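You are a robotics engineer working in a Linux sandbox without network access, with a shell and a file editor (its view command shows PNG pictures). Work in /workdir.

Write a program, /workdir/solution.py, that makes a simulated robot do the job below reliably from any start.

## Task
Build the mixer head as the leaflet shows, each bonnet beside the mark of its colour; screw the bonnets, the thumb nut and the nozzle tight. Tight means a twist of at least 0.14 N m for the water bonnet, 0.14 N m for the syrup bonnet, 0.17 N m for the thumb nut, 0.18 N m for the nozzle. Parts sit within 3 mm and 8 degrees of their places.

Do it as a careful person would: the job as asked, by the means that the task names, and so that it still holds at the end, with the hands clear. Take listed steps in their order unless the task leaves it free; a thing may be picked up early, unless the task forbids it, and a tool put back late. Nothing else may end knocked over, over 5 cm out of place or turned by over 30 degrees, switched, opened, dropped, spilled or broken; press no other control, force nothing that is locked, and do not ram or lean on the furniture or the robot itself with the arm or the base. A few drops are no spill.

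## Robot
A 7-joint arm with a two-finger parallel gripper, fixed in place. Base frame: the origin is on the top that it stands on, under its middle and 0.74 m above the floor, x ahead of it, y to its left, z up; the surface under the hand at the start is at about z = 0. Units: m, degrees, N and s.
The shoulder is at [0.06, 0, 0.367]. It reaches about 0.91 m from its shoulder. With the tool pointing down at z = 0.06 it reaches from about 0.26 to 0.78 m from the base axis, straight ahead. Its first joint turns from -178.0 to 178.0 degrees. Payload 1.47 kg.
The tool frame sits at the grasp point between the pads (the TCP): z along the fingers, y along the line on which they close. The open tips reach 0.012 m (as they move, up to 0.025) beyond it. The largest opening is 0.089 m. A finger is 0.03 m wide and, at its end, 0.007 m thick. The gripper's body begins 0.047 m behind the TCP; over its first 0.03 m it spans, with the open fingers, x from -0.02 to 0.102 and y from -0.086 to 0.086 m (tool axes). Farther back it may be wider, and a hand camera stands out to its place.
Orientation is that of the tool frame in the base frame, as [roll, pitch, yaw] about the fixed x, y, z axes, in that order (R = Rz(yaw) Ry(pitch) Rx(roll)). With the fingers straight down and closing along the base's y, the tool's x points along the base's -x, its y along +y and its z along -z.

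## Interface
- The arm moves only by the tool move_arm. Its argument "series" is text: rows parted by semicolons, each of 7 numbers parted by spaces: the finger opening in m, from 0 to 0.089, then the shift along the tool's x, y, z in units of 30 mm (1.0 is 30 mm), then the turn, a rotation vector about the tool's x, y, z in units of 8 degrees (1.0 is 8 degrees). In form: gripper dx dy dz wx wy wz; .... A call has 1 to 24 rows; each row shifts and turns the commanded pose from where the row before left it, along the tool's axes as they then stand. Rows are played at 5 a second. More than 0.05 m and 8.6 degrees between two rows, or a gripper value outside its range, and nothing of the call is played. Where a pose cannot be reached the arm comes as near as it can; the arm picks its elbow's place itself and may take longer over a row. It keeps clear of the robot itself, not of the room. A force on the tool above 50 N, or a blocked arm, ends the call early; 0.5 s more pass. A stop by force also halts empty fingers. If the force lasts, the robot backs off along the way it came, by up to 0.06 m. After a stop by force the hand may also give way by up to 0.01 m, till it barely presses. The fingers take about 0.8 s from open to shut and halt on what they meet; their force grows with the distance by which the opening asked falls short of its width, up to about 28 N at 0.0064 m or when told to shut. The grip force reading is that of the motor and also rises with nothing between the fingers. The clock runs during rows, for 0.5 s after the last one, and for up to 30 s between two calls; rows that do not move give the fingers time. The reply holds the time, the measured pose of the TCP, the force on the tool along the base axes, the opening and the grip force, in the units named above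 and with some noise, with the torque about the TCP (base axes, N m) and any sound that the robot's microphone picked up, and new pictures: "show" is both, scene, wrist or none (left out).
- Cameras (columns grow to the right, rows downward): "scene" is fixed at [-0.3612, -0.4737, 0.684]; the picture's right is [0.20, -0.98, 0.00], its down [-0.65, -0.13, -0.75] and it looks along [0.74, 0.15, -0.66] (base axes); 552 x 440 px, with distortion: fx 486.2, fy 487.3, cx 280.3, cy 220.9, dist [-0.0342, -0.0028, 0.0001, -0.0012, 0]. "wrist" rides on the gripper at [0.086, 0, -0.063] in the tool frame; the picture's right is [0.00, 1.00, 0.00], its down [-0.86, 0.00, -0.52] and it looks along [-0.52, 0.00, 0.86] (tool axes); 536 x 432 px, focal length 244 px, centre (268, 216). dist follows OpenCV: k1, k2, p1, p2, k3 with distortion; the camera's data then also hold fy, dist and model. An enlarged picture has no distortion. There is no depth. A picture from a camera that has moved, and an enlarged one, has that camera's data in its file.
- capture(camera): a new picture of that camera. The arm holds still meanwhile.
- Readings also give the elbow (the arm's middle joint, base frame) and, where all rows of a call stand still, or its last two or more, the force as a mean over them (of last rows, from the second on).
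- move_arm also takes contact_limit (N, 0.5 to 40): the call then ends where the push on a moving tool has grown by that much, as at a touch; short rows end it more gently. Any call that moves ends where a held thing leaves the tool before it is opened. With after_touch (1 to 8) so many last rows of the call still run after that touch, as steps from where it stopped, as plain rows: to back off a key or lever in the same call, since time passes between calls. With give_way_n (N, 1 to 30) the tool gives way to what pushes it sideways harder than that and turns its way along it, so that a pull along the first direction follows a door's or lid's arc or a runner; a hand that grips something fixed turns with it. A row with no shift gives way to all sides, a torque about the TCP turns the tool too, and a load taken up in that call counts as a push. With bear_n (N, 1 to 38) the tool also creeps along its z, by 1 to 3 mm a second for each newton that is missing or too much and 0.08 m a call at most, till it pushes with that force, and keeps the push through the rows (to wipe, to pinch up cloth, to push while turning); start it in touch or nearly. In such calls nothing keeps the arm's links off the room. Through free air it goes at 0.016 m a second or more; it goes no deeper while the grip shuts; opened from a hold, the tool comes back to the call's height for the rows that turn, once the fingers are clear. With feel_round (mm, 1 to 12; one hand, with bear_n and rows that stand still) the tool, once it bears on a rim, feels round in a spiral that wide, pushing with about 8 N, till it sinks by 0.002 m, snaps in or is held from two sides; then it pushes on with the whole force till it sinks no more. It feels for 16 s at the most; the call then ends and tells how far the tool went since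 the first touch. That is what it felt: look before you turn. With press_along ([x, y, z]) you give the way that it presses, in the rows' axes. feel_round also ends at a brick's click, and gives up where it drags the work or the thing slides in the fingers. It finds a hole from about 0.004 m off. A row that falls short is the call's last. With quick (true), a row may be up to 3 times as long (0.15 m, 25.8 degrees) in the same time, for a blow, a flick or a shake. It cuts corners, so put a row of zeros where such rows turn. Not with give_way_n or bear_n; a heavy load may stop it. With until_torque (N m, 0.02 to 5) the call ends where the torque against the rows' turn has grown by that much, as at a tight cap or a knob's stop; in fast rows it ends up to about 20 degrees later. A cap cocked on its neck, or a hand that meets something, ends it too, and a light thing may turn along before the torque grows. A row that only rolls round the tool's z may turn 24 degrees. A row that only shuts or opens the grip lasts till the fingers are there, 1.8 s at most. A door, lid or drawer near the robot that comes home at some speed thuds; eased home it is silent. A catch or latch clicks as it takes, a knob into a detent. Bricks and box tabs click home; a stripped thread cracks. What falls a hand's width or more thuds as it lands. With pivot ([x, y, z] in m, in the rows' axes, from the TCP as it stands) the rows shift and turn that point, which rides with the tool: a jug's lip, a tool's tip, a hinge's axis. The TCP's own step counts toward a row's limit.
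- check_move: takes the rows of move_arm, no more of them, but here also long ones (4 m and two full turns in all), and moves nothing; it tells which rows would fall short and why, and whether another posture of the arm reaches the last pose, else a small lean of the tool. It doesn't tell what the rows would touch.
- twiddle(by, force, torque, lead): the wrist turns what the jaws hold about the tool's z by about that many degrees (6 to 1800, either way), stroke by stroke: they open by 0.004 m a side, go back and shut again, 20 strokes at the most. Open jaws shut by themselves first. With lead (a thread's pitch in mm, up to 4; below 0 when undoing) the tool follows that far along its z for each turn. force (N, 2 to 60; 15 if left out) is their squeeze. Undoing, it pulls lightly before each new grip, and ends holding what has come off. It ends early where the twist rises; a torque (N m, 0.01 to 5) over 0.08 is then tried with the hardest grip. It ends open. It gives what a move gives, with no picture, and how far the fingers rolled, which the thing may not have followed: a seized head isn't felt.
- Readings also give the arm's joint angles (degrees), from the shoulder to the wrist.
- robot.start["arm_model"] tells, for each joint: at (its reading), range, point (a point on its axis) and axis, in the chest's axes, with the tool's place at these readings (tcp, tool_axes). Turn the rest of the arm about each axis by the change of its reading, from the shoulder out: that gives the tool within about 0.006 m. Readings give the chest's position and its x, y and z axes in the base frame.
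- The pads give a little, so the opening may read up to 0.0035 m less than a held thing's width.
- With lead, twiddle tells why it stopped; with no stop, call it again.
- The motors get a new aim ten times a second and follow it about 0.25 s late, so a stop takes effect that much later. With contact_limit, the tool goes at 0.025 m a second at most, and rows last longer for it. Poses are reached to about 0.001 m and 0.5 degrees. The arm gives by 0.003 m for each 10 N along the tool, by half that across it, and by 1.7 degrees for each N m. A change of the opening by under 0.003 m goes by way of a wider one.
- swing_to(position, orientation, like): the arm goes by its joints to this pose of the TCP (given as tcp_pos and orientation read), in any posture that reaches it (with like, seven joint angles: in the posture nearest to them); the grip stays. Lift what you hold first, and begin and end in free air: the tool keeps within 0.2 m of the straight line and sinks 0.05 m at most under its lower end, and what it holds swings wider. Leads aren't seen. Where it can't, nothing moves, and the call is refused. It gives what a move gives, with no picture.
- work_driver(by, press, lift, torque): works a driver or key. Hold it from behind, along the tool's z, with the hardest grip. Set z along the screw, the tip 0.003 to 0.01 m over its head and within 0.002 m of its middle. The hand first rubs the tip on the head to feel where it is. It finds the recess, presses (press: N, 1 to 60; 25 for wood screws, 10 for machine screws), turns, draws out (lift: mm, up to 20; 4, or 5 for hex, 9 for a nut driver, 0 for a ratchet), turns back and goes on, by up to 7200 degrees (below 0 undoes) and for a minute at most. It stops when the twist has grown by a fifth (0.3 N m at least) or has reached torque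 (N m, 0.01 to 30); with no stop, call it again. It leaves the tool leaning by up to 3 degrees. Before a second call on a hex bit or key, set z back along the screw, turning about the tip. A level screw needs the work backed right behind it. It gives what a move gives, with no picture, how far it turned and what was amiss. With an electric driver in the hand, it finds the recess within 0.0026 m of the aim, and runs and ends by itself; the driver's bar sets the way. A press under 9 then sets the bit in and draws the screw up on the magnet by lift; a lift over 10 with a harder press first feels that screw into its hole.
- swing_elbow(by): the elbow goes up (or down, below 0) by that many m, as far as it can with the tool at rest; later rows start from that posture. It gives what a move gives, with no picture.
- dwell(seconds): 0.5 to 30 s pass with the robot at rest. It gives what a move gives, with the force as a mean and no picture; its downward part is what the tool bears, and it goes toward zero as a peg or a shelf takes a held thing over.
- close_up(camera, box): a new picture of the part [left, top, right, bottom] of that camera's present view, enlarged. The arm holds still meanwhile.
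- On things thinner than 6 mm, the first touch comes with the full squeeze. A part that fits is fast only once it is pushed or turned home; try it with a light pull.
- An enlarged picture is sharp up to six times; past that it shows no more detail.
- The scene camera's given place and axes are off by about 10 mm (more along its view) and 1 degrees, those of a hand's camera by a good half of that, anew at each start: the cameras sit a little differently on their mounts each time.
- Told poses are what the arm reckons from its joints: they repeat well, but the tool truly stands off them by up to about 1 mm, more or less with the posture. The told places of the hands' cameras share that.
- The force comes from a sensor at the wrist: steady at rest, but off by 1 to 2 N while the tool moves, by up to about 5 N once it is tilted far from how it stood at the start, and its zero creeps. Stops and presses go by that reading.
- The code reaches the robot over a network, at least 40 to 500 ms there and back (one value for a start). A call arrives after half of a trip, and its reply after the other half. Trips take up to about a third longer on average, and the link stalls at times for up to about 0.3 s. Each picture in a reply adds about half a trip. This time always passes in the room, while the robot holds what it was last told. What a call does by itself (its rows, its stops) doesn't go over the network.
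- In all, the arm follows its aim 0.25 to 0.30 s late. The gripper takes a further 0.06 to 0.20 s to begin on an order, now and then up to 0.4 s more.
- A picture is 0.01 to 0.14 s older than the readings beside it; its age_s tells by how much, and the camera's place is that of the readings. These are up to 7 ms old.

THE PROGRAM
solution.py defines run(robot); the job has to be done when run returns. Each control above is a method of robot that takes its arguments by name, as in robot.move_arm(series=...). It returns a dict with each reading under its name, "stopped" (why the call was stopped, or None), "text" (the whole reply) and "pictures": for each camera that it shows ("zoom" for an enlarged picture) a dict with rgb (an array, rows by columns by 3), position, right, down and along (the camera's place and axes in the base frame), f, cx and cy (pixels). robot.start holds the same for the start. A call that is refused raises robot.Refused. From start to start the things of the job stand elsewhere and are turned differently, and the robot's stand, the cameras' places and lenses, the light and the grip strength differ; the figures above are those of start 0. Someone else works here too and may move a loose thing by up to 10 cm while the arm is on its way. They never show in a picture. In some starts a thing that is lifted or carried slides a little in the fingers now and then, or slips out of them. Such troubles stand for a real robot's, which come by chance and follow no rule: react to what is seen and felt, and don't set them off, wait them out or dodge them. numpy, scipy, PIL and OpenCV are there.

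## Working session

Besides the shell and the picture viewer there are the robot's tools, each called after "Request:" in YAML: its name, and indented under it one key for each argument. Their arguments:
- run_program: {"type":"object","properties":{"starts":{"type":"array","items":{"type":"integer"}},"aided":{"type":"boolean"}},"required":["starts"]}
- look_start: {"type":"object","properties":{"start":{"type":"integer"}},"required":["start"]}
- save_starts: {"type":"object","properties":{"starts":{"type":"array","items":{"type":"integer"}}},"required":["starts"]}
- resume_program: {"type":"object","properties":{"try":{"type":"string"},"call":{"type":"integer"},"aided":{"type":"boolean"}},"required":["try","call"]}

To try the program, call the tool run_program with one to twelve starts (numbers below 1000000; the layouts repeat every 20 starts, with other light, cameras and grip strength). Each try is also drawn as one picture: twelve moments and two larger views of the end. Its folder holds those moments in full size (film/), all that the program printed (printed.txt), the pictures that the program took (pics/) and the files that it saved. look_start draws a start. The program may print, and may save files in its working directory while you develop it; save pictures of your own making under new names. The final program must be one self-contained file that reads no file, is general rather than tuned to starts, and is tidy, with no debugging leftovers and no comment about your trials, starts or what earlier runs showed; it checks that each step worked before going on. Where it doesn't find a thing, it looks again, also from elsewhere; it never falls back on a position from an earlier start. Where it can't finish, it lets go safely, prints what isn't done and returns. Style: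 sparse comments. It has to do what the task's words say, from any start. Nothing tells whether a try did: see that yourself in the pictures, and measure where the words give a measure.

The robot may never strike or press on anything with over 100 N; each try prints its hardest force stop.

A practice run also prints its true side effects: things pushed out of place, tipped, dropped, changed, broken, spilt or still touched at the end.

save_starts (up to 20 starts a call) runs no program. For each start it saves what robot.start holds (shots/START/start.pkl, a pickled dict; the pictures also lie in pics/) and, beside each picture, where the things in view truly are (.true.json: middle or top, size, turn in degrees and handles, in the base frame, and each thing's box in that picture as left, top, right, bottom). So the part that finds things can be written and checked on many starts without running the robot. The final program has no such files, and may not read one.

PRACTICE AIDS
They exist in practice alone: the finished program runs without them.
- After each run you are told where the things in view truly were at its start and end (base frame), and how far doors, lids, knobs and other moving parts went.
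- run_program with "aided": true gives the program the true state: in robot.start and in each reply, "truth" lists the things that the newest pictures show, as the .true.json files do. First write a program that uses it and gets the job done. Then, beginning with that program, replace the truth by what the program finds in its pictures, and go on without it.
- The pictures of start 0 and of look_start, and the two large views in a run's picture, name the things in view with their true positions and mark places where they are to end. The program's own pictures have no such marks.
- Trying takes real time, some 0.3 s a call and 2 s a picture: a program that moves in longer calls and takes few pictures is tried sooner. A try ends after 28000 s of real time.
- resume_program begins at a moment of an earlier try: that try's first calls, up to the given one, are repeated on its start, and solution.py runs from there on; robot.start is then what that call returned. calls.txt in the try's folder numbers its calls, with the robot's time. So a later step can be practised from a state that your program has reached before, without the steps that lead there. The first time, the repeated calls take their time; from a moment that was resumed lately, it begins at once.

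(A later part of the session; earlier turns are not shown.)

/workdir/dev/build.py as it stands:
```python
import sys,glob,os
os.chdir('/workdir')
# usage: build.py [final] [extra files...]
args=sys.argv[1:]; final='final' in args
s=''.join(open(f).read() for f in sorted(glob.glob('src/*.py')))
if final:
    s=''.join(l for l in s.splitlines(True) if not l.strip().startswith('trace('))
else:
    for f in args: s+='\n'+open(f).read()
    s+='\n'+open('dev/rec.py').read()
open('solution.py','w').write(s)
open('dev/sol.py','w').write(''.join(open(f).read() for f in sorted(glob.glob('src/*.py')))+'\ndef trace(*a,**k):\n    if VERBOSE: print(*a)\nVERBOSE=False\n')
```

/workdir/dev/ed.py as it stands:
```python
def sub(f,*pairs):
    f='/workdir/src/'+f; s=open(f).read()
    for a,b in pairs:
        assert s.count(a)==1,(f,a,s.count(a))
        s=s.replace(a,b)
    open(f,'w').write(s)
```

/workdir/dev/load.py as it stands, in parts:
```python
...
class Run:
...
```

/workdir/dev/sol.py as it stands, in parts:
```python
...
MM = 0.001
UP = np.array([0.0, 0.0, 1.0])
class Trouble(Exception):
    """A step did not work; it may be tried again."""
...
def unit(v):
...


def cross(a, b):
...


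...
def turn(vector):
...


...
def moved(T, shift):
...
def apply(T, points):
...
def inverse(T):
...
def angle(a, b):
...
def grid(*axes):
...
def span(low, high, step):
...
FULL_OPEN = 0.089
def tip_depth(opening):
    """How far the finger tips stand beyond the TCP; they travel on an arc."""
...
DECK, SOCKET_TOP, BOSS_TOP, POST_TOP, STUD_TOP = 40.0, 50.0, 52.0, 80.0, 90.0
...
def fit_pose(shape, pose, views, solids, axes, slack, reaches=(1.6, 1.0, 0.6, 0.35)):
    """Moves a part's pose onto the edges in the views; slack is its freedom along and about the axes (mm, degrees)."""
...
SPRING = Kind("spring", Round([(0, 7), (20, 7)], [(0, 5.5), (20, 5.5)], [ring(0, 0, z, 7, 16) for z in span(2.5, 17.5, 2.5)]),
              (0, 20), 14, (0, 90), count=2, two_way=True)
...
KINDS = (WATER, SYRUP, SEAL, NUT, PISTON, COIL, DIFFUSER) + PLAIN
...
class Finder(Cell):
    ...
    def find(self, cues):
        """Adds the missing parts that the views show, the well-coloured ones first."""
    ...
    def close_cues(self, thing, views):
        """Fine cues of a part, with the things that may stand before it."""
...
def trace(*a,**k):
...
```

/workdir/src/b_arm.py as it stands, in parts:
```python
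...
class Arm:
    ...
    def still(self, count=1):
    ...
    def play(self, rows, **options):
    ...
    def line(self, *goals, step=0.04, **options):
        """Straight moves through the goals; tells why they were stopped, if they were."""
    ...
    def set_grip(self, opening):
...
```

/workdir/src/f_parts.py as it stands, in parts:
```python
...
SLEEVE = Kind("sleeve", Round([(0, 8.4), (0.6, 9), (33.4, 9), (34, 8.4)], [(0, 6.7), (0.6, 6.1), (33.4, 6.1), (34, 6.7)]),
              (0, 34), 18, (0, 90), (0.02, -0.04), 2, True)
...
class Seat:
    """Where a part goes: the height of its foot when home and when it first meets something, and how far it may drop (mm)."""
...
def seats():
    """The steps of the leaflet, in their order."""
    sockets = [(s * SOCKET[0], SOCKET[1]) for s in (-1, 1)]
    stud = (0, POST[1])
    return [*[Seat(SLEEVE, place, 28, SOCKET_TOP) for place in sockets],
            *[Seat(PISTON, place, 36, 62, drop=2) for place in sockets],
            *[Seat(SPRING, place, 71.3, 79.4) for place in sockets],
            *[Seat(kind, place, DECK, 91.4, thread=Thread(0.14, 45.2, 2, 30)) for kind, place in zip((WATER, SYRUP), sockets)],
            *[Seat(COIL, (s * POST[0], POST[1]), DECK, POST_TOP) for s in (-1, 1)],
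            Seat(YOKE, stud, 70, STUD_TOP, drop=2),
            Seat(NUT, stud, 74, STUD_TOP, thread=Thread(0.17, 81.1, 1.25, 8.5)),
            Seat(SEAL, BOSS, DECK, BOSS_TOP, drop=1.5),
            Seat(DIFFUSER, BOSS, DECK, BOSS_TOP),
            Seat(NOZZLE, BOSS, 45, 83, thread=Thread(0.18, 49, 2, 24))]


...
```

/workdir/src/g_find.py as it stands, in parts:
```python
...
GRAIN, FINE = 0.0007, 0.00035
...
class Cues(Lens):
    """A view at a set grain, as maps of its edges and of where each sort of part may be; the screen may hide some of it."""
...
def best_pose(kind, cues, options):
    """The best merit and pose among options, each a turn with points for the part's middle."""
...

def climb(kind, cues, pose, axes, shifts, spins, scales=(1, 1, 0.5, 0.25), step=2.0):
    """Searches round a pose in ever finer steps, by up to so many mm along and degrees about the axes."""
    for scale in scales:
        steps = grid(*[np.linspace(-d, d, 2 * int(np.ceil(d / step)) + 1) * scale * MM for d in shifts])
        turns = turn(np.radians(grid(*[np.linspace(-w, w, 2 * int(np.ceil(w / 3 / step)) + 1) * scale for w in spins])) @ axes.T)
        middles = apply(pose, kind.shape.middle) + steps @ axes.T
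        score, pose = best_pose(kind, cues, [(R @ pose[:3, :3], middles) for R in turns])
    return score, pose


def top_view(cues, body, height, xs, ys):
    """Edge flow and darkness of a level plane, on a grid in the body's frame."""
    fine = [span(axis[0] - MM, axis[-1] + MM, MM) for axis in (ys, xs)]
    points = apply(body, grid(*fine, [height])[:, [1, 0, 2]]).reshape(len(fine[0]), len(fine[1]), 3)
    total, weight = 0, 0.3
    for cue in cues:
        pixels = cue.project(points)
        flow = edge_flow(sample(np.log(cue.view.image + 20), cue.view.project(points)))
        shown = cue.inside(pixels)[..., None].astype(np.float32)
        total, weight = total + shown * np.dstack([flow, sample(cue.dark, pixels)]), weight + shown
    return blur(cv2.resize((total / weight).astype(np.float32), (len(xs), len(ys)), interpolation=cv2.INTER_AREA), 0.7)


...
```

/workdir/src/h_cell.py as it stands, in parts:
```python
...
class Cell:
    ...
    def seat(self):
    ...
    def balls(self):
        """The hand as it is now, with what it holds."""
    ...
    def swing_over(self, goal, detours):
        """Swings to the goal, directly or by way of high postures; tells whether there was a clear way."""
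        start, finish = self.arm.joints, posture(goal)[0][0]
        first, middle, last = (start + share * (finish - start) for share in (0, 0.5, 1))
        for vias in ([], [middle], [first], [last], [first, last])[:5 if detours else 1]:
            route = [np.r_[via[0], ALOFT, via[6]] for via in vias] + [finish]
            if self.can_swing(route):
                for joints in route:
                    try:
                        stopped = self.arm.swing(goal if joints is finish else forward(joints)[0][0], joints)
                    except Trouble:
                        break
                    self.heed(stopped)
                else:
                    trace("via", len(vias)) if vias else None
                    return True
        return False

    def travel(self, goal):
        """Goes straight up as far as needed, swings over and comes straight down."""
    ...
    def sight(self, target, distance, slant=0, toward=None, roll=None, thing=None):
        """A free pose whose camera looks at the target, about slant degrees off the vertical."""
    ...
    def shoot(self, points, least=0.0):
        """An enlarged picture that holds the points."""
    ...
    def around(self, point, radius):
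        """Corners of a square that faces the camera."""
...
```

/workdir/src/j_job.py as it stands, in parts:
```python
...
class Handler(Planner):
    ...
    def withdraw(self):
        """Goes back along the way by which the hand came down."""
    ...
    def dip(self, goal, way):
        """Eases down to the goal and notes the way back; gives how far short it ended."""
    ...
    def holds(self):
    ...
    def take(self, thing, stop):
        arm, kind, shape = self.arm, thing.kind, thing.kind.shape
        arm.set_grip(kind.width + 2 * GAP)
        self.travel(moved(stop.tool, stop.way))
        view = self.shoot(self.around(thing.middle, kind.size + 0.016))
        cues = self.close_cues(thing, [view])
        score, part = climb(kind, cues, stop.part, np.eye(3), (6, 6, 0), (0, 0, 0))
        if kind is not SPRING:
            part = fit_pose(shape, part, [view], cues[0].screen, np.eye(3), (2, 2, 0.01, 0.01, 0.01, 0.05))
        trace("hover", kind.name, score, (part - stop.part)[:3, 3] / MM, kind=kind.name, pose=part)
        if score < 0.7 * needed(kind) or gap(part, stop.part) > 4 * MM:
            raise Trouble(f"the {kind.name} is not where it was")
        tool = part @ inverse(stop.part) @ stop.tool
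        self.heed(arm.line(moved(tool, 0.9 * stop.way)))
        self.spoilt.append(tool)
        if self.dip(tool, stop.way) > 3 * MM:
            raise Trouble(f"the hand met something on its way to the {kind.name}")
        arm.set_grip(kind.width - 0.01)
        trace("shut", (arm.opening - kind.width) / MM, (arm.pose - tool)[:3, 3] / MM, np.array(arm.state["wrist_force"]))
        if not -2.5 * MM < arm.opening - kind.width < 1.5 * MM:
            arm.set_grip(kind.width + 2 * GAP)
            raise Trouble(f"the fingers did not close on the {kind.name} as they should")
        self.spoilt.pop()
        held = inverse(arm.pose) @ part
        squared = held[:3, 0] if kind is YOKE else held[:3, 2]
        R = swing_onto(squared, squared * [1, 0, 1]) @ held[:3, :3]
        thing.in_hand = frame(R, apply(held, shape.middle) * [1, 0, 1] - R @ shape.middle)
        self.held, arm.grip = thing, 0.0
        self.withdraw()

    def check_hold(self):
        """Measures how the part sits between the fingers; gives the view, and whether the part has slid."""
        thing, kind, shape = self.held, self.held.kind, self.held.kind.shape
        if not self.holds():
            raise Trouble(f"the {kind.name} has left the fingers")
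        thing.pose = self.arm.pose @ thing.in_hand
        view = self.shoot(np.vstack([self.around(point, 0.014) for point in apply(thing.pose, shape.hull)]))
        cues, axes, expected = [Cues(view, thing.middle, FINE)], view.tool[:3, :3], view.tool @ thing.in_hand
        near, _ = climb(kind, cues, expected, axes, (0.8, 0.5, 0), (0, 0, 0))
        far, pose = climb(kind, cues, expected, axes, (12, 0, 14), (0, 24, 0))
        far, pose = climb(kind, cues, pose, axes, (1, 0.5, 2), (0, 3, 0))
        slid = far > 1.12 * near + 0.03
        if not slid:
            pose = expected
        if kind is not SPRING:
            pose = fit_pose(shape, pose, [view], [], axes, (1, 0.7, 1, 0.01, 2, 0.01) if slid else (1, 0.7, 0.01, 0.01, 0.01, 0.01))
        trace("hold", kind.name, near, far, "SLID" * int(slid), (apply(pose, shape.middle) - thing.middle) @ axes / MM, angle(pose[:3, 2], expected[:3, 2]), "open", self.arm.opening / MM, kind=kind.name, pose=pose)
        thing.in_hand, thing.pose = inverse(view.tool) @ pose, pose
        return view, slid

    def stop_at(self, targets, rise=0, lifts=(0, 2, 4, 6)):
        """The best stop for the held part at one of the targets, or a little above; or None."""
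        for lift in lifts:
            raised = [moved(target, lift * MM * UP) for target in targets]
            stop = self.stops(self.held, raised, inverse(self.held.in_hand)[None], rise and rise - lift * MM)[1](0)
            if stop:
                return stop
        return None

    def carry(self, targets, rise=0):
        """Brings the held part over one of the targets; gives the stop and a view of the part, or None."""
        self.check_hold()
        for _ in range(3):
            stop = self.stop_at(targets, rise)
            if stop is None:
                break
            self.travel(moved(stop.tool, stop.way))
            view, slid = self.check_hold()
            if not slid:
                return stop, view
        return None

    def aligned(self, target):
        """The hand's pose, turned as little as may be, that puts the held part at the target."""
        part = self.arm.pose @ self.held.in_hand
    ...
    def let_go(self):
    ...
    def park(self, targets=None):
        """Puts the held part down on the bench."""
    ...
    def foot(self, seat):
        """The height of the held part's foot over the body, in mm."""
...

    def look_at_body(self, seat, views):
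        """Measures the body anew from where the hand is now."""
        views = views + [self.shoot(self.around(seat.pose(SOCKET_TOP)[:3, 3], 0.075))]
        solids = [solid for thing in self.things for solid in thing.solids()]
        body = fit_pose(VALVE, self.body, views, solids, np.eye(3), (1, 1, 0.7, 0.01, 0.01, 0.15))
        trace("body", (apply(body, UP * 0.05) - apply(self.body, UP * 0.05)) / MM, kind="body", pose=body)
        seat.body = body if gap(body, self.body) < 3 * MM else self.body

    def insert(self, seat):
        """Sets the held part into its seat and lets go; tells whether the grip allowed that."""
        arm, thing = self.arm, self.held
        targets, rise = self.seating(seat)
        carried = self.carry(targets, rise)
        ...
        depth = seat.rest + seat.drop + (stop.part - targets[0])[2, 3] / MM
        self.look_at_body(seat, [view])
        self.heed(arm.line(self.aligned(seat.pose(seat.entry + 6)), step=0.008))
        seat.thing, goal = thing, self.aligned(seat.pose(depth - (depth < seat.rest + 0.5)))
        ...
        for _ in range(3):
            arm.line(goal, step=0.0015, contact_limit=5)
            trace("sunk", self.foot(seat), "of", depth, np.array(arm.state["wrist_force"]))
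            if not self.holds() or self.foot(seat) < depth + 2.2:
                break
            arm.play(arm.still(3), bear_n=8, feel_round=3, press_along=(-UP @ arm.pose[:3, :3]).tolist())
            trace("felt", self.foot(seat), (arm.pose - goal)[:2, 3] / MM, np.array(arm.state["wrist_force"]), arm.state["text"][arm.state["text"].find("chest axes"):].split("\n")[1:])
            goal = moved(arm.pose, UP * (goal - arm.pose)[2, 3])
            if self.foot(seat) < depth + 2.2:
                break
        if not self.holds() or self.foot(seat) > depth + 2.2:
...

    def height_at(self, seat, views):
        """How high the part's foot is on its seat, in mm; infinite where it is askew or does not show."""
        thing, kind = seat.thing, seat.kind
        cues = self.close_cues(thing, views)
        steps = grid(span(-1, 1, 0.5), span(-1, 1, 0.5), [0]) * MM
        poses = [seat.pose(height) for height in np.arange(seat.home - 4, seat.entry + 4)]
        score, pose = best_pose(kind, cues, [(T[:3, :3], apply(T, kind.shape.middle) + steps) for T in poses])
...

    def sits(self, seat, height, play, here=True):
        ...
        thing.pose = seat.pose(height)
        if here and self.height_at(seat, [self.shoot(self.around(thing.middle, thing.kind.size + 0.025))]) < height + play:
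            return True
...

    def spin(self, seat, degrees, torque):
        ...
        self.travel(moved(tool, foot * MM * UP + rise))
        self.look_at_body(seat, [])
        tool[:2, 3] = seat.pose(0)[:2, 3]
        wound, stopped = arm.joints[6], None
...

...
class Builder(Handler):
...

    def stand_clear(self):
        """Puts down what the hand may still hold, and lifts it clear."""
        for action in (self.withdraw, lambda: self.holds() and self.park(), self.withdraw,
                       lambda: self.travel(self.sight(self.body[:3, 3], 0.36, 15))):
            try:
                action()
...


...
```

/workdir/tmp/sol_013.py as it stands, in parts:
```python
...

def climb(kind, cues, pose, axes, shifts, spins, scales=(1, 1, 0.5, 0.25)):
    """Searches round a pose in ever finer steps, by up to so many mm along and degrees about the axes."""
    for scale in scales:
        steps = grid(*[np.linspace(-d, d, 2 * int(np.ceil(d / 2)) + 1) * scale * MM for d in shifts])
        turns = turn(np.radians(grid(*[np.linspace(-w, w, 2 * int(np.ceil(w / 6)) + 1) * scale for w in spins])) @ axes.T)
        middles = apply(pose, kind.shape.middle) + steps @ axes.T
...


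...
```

```bash
cd /workdir/dev && python3 - <<'E'
from ed import sub
sub('g_find.py',('''scales=(1, 1, 0.5, 0.25), step=2.0):''','''scales=(1, 1, 0.5, 0.25)):'''),('np.ceil(d / step)','np.ceil(d / 2)'),('np.ceil(w / 3 / step)','np.ceil(w / 6)'),
('''def top_view(''','''def slipped(kind, cues, pose, axes, pivot):
    """The best merit and pose of a part that has swung about the pivot's y and slid along its z."""
    options, steps = [], grid([0], (-0.5, 0, 0.5), span(-2, 2, 0.5)) * MM
    for R in turn(np.radians(span(-45, 45, 3))[:, None] * axes[:, 1]):
        middle = pivot + R @ (apply(pose, kind.shape.middle) - pivot)
        options += [(R @ pose[:3, :3], middle + (steps + UP * rise * MM) @ axes.T) for rise in span(-16, 12, 4)]
    return climb(kind, cues, best_pose(kind, cues, options)[1], axes, (0.4, 0.3, 0.4), (0, 1.5, 0), (1, 0.5))


def top_view('''))
s=open('/workdir/src/j_job.py').read()
a=s.index('    def check_hold(self):'); b=s.index('    def stop_at(')
s=s[:a]+'''    def check_hold(self, fresh=False):
        """Measures how the part sits between the fingers; gives the view, and whether the part has slid.

        One view does not tell a level shift from an upright one: a small one in a fresh grip counts as level."""
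        thing, kind, shape = self.held, self.held.kind, self.held.kind.shape
        if not self.holds():
            raise Trouble(f"the {kind.name} has left the fingers")
        thing.pose = self.arm.pose @ thing.in_hand
        view = self.shoot(np.vstack([self.around(point, 0.014) for point in apply(thing.pose, shape.hull)]))
        cues, expected, level = [Cues(view, thing.middle, FINE)], view.tool @ thing.in_hand, unit(cross(view.tool[:3, 1], UP))
        axes = np.stack([level, view.tool[:3, 1], cross(level, view.tool[:3, 1])], 1)
        band = apply(expected, kind.band)
        pivot = band[np.linalg.norm(band - apply(view.tool, UP * (tip_depth(kind.width) - 8 * MM)), axis=1).argmin()]
        near, _ = climb(kind, cues, expected, axes, (0.4, 0.5, 0), (0, 0, 0), (1, 1, 0.5))
        far, pose = slipped(kind, cues, expected, axes, pivot)
        slid = far > (1.2 if kind is SPRING else 1.1) * near + 0.03
        slack = (0.5, 0.7, 2, 0.01, 2, 0.01) if slid else (1, 0.7, 0.01, 0.01, 0.01, 0.01) if fresh else (0.01, 0.7, 1, 0.01, 0.01, 0.01)
        pose = pose if slid else expected
        if kind is not SPRING:
            pose = fit_pose(shape, pose, [view], [], axes, slack)
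        trace("hold", kind.name, near, far, "SLID" * int(slid), (apply(pose, shape.middle) - apply(expected, shape.middle)) @ axes / MM, angle(pose[:3, 2], expected[:3, 2]), "open", self.arm.opening / MM, kind=kind.name, pose=pose, expected=expected)
        thing.in_hand, thing.pose = inverse(view.tool) @ pose, pose
        return view, slid

'''+s[b:]
open('/workdir/src/j_job.py','w').write(s)
sub('j_job.py',('''        self.held, arm.grip = thing, 0.0
        self.withdraw()
''','''        self.held, arm.grip = thing, 0.0
        self.withdraw()
        self.check_hold(fresh=True)
'''),('''a view of the part, or None."""
        self.check_hold()
''','''a view of the part, or None."""
'''),
('''        self.withdraw()
        if lost:
            self.arm.set_grip(FULL_OPEN)''','''        self.withdraw()
        if self.held:
            self.check_hold()
        if lost:
            self.arm.set_grip(FULL_OPEN)'''))
E
cd .. && python3 dev/build.py && cd dev && cat > t18.py <<'E'
from load import *
import sys,time
K={k.name:k for k in KINDS}
for n in sys.argv[1:]:
    r=Run(n); last=None
    for d in r.data:
        if d[1]=='hold':
            kind=K[d[2]['kind']]; v=r.view(d[3]); exp=d[2]['pose']; t=time.time()
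            if n=='013_start4' and 32<=d[3]<=35: exp=v.tool@keep
            if d[3]==30: keep=inverse(v.tool)@exp
            level=unit(cross(v.tool[:3,1],UP)); axes=np.stack([level,v.tool[:3,1],cross(level,v.tool[:3,1])],1)
            band=apply(exp,kind.band); pivot=band[np.linalg.norm(band-apply(v.tool,UP*(tip_depth(kind.width)-8*MM)),axis=1).argmin()]
            mid=apply(exp,kind.shape.middle); cues=[Cues(v,mid,FINE)]
            near,p0=climb(kind,cues,exp,axes,(0.4,0.5,0),(0,0,0),(1,1,.5))
            far,p=slipped(kind,cues,exp,axes,pivot)
            print(d[3],kind.name[:3],'%.2f %.2f'%(near,far),((apply(p,kind.shape.middle)-mid)@axes/MM).round(1)[::2],'%.0f'%angle(p[:3,2],exp[:3,2]),'!' if far>1.1*near+.03 else '',end=' | ')
    print('\n',time.time()-t)
E
OMP_NUM_THREADS=1 timeout 500 python3 t18.py 013_start4 013_start11
```

```text
29 sle 0.67 0.70 [-0.4  0.5] 1  | 30 sle 0.64 0.64 [ 0.4 -0. ] 0  | 32 sle 0.17 0.63 [-3.3  5.2] 11 ! | 33 sle 0.17 0.62 [-3.9  5.4] 11 ! | 34 sle 0.08 0.49 [1.1 2.7] 1 ! | 35 sle 0.13 0.63 [0.2 2.7] 0 ! | 44 sle 0.46 0.47 [-0.2 -0. ] 1  | 45 sle 0.35 0.35 [ 0.6 -0.6] 0  | 61 sle 0.47 0.47 [ 0.6 -0.6] 0  | 62 sle 0.38 0.37 [-0.6  0.6] 0  | 69 pis 0.59 0.60 [ 0.4 -0.7] 0  | 70 pis 0.50 0.49 [-0.6  0.4] 0  | 77 pis 0.64 0.63 [-0.6  0.6] 0  | 78 pis 0.57 0.57 [ 0.2 -0.2] 1  | 85 spr 0.51 0.53 [ 0.2 -1.1] 12  | 86 spr 0.31 0.33 [-3.7 -1.6] 28  | 93 spr 0.24 0.28 [1.3 3.4] 46  | 94 spr 0.35 0.44 [-1.   0.5] 25 ! | 101 wat 0.64 0.65 [ 0.4 -0.4] 0  | 102 wat 0.61 0.61 [ 0.6 -0.6] 0  | 111 syr 0.70 0.70 [-0.4  0.4] 0  | 112 syr 0.66 0.67 [ 0.4 -0.2] 0  | 121 coi 0.64 0.67 [ 0.2 -0.7] 1  | 122 coi 0.62 0.61 [-0.2  0.2] 0  | 129 coi 0.92 0.89 [-0.2 -1.6] 0  | 130 coi 0.86 0.86 [ 0.  -1.6] 0  | 137 yok 0.67 0.67 [-0.1 -1.3] 1  | 138 yok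 0.68 0.68 [ 0.  -1.3] 1  | 145 thu 0.78 0.78 [-0.4  0.2] 1  | 146 thu 0.74 0.74 [ 0.6 -0.6] 0  | 155 sea 0.83 0.83 [ 0.4 -0.6] 1  | 156 sea 0.78 0.78 [ 0.2 -0.4] 1  | 163 dif 0.68 0.70 [ 0.4 -0.2] 1  | 164 dif 0.59 0.58 [-0.2  0.2] 1  | 171 noz 0.32 0.33 [-0.2  0.2] 0  | 172 noz 0.32 0.32 [-0.6  0.6] 0  | 
 0.2841622829437256
21 sle 0.50 0.50 [-0.6  0.4] 0  | 22 sle 0.46 0.46 [ 0.2 -0.2] 1  | 29 sle 0.61 0.62 [-0.5  0.5] 2  | 30 sle 0.48 0.47 [-0.2  0.2] 0  | 37 pis 0.66 0.67 [-0.4  0.4] 1  | 38 pis 0.62 0.63 [-0.4  0.6] 1  | 45 pis 0.65 0.65 [-0.6  0.6] 1  | 46 pis 0.58 0.58 [-0.4  0.6] 1  | 53 spr 0.42 0.46 [ 0.6 -0.1] 12  | 54 spr 0.42 0.47 [-0.4  0.4] 17  | 61 spr 0.45 0.48 [-0.2  1.4] 11  | 62 spr 0.33 0.38 [0.2 0.7] 5  | 69 wat 0.55 0.56 [0. 0.] 0  | 70 wat 0.61 0.61 [-0.4  0.4] 0  | 79 syr 0.68 0.69 [ 0.4 -0.4] 0  | 80 syr 0.63 0.61 [-0.6  0.4] 0  | 89 coi 0.69 0.69 [-0.4  0.4] 0  | 90 coi 0.75 0.75 [ 0.2 -0.2] 0  | 97 coi 0.82 0.82 [ 0.4 -0.2] 1  | 98 coi 0.75 0.75 [-0.  0.] 0  | 105 yok 0.61 0.62 [ 0.4 -0.1] 1  | 106 yok 0.42 0.63 [ -6.9 -13.9] 45 ! | 113 thu 0.77 0.78 [-0.  -0.3] 3  | 114 thu 0.72 0.74 [-0.4  0.5] 2  | 123 sea 0.70 0.70 [0.2 0. ] 1  | 124 sea 0.69 0.69 [ 0.2 -0.4] 0  | 131 dif 0.71 0.72 [-0.2 -0.2] 2  | 132 dif 0.67 0.68 [ 0.2 -0.2] 1  | 139 noz 0.35 0.40 [-0.5  1.4] 1  | 140 noz 0.28 0.34 [-0.9  1.9] 1 ! | 
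 0.29935336112976074
```

```bash
cd /workdir/dev && cat pics.py && OMP_NUM_THREADS=1 python3 pics.py 013_start11 105-106 139-140
```

```text
"""pics.py run i j k.. : pictures with the poses traced right after them"""
from load import *
import sys
r=Run(sys.argv[1]); ims=[]; lab=[]; K={k.name:k.shape for k in KINDS}; K['body']=VALVE
idx=[]
for a in sys.argv[2:]:
    if '-' in a: x,y=map(int,a.split('-')); idx+=range(x,y+1)
    else: idx.append(int(a))
for i in idx:
    v=r.view(i); im=v.rgb.copy(); t=str(i)
    for d in r.data:
        if 'pose' in d[2] and d[1] not in('found','parked') and (d[3]==i or d[1]=='inspect' and d[3]==i+1):
            s=K[d[2]['kind']]; P=d[2]['pose']; dots(v,apply(P,s.outline(P,v.eye,9*v.pixel(P[:3,3]))[:,:3]),im=im); t+=' '+d[1]
    ims.append(im); lab.append(t)
n=len(ims); cols=4 if n>9 else min(n,3)
sheet(ims,'/workdir/tmp/a.png',cols,340 if n>9 else 420,lab)
```

View /workdir/tmp/a.png

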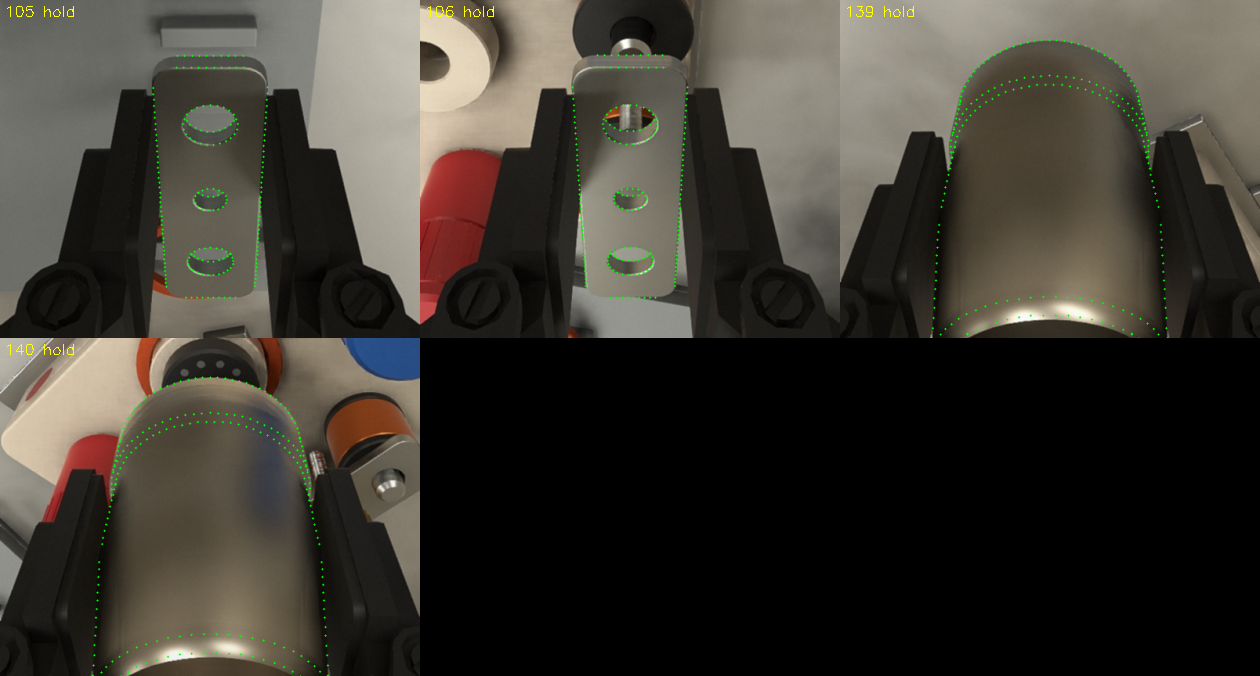

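```bash
cd /workdir/dev && python3 - <<'E'
from ed import sub
sub('g_find.py',('''    options, steps = [], grid([0], (-0.5, 0, 0.5), span(-2, 2, 0.5)) * MM
    for R in turn(np.radians(span(-45, 45, 3))[:, None] * axes[:, 1]):
        middle = pivot + R @ (apply(pose, kind.shape.middle) - pivot)
        options += [(R @ pose[:3, :3], middle + (steps + UP * rise * MM) @ axes.T) for rise in span(-16, 12, 4)]
    return climb(kind, cues, best_pose(kind, cues, options)[1], axes, (0.4, 0.3, 0.4), (0, 1.5, 0), (1, 0.5))
''','''    options, steps = [], grid([0], (-0.5, 0, 0.5), span(-2, 2, 0.5))
    for swing, rise in grid(span(-45, 45, 3), span(-16, 12, 4)):
        R = turn(np.radians(swing) * axes[:, 1])
        middles = pivot + R @ (apply(pose, kind.shape.middle) - pivot) + (steps + UP * rise) @ axes.T * MM
        score, option = best_pose(kind, cues, [(R @ pose[:3, :3], middles)])
        options.append((score - 0.004 * abs(swing) - 0.008 * abs(rise), option))
    score, pose = max(options, key=lambda entry: entry[0])
    return score, climb(kind, cues, pose, axes, (0.4, 0.3, 0.4), (0, 1.5, 0), (1, 0.5))[1]
'''),('''"""The best merit and pose of a part that has swung about the pivot's y and slid along its z."""''',
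'''"""The best merit and pose of a part that has swung about the axes' y and slid along their z; the less the likelier."""'''))
sub('f_parts.py',('Seat(SLEEVE, place, 28, SOCKET_TOP)','Seat(SLEEVE, place, 28, SOCKET_TOP, drop=5)'))
sub('j_job.py',('''        slid = far > (1.2 if kind is SPRING else 1.1) * near + 0.03
''','''        slid = far > 1.1 * near + 0.03
'''),
('''    def look_at_body(self, seat, views):
        """Measures the body anew from where the hand is now."""
        views = views + [self.shoot(self.around(seat.pose(SOCKET_TOP)[:3, 3], 0.075))]
''','''    def view_of(self, seat):
        return self.shoot(self.around(seat.pose((DECK + seat.entry) / 2)[:3, 3], 0.075))

    def look_at_body(self, seat, views):
        """Measures the body anew from where the hand is now."""
'''),
('''        self.look_at_body(seat, [view])
''','''        self.look_at_body(seat, [view, self.view_of(seat)])
'''),
('''        self.look_at_body(seat, [])
''','''        self.look_at_body(seat, [self.view_of(seat)])
'''),
('''        for _ in range(3):
            arm.line(goal, step=0.0015, contact_limit=5)
            trace("sunk", self.foot(seat), "of", depth, np.array(arm.state["wrist_force"]))
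            if not self.holds() or self.foot(seat) < depth + 2.2:
                break
            arm.play(arm.still(3), bear_n=8, feel_round=3, press_along=(-UP @ arm.pose[:3, :3]).tolist())
            trace("felt", self.foot(seat), (arm.pose - goal)[:2, 3] / MM, np.array(arm.state["wrist_force"]), arm.state["text"][arm.state["text"].find("chest axes"):].split("\\n")[1:])
            goal = moved(arm.pose, UP * (goal - arm.pose)[2, 3])
            if self.foot(seat) < depth + 2.2:
                break
''','''        arm.line(goal, step=0.0015, contact_limit=5)
        trace("sunk", self.foot(seat), "of", depth, np.array(arm.state["wrist_force"]))
        if self.holds() and self.foot(seat) > depth + 2.2:
            arm.play(arm.still(3), bear_n=8, feel_round=2 + thing.failures // 2, press_along=(-UP @ arm.pose[:3, :3]).tolist())
            trace("felt", self.foot(seat), (arm.pose - goal)[:2, 3] / MM, np.array(arm.state["wrist_force"]))
            if self.foot(seat) > depth + 1:
                arm.line(moved(arm.pose, UP * (goal - arm.pose)[2, 3]), step=0.0015, contact_limit=6)
                trace("sunk", self.foot(seat), "of", depth, np.array(arm.state["wrist_force"]))
'''),
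('''        cues = self.close_cues(thing, views)
        steps = grid(span(-1, 1, 0.5), span(-1, 1, 0.5), [0]) * MM
''','''        self.look_at_body(seat, views)
        cues = self.close_cues(thing, views)
        steps = grid(span(-0.5, 0.5, 0.25), span(-0.5, 0.5, 0.25), [0]) * MM
'''),
('''        if here and self.height_at(seat, [self.shoot(self.around(thing.middle, thing.kind.size + 0.025))]) < height + play:''',
'''        if here and self.height_at(seat, [self.view_of(seat)]) < height + play:'''),
('''        for action in (self.withdraw, lambda: self.holds() and self.park(), self.withdraw,
                       lambda: self.travel(self.sight(self.body[:3, 3], 0.36, 15))):
''','''        for action in (self.withdraw, lambda: self.holds() and self.park(), self.withdraw, self.lower,
                       lambda: self.travel(self.sight(self.body[:3, 3], 0.36, 15))):
'''),
('''    def stand_clear(self):
''','''    def lower(self):
        """Lowers what the hand holds till it touches, and lets go."""
        if self.holds():
            pose = self.arm.pose
            self.dip(moved(pose, -UP * self.held.balls(pose @ self.held.in_hand)[:, 2].min()), UP * pose[2, 3])
            self.let_go()

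    def stand_clear(self):
'''))
sub('h_cell.py',('''                    trace("via", len(vias)) if vias else None
''','''                    trace("via" if vias else None, len(vias))
'''))
s=open('rec.py').read().replace("def trace(*a,**k):\n","def trace(*a,**k):\n    if a[0] is None: return\n"); open('rec.py','w').write(s)
E
cd .. && python3 dev/build.py && sed -n '/    def insert/,/    def spin/p' src/j_job.py | head -5; python3 - <<'E'
import pickle
l=pickle.load(open('/workdir/runs/009_start11/log.pkl','rb'))
for e in l:
    if e[0]=='call' and e[3].get('truth'): print(e[1],len(e[3]['truth']),e[3]['truth'][:2]); break
E
```

```text
    def insert(self, seat):
        """Sets the held part into its seat and lets go; tells whether the grip allowed that."""
        arm, thing = self.arm, self.held
        targets, rise = self.seating(seat)
        carried = self.carry(targets, rise)
swing_to 16 [{'name': 'ceramic sleeve', 'centre': [0.779, 0.189, 0.017], 'size': [0.018, 0.018, 0.034], 'yaw': -25.0, 'tilt': 0, 'foot_top_z': [0.0, 0.034]}, {'name': 'flow piston', 'centre': [0.532, 0.466, 0.022], 'size': [0.016, 0.016, 0.043], 'yaw': 53.0, 'tilt': 0, 'foot_top_z': [0.0, 0.043]}]
```

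```bash
cd /workdir && cat runs/013_start*/printed.txt | tail -8; cp solution.py tmp/sol_015.py
```

```text
The mixer head is built and tight.
real 1911 cpu 50 pics 144
The mixer head is built and tight.
real 2156 cpu 71 pics 176
While clearing up: swing_to was refused: it found no way there; nothing moved
While clearing up: swing_to was refused: it found no way there; nothing moved
Not done: syrup bonnet, coil, coil, yoke, thumb nut, seal, diffuser, nozzle
real 901 cpu 45 pics 110
```

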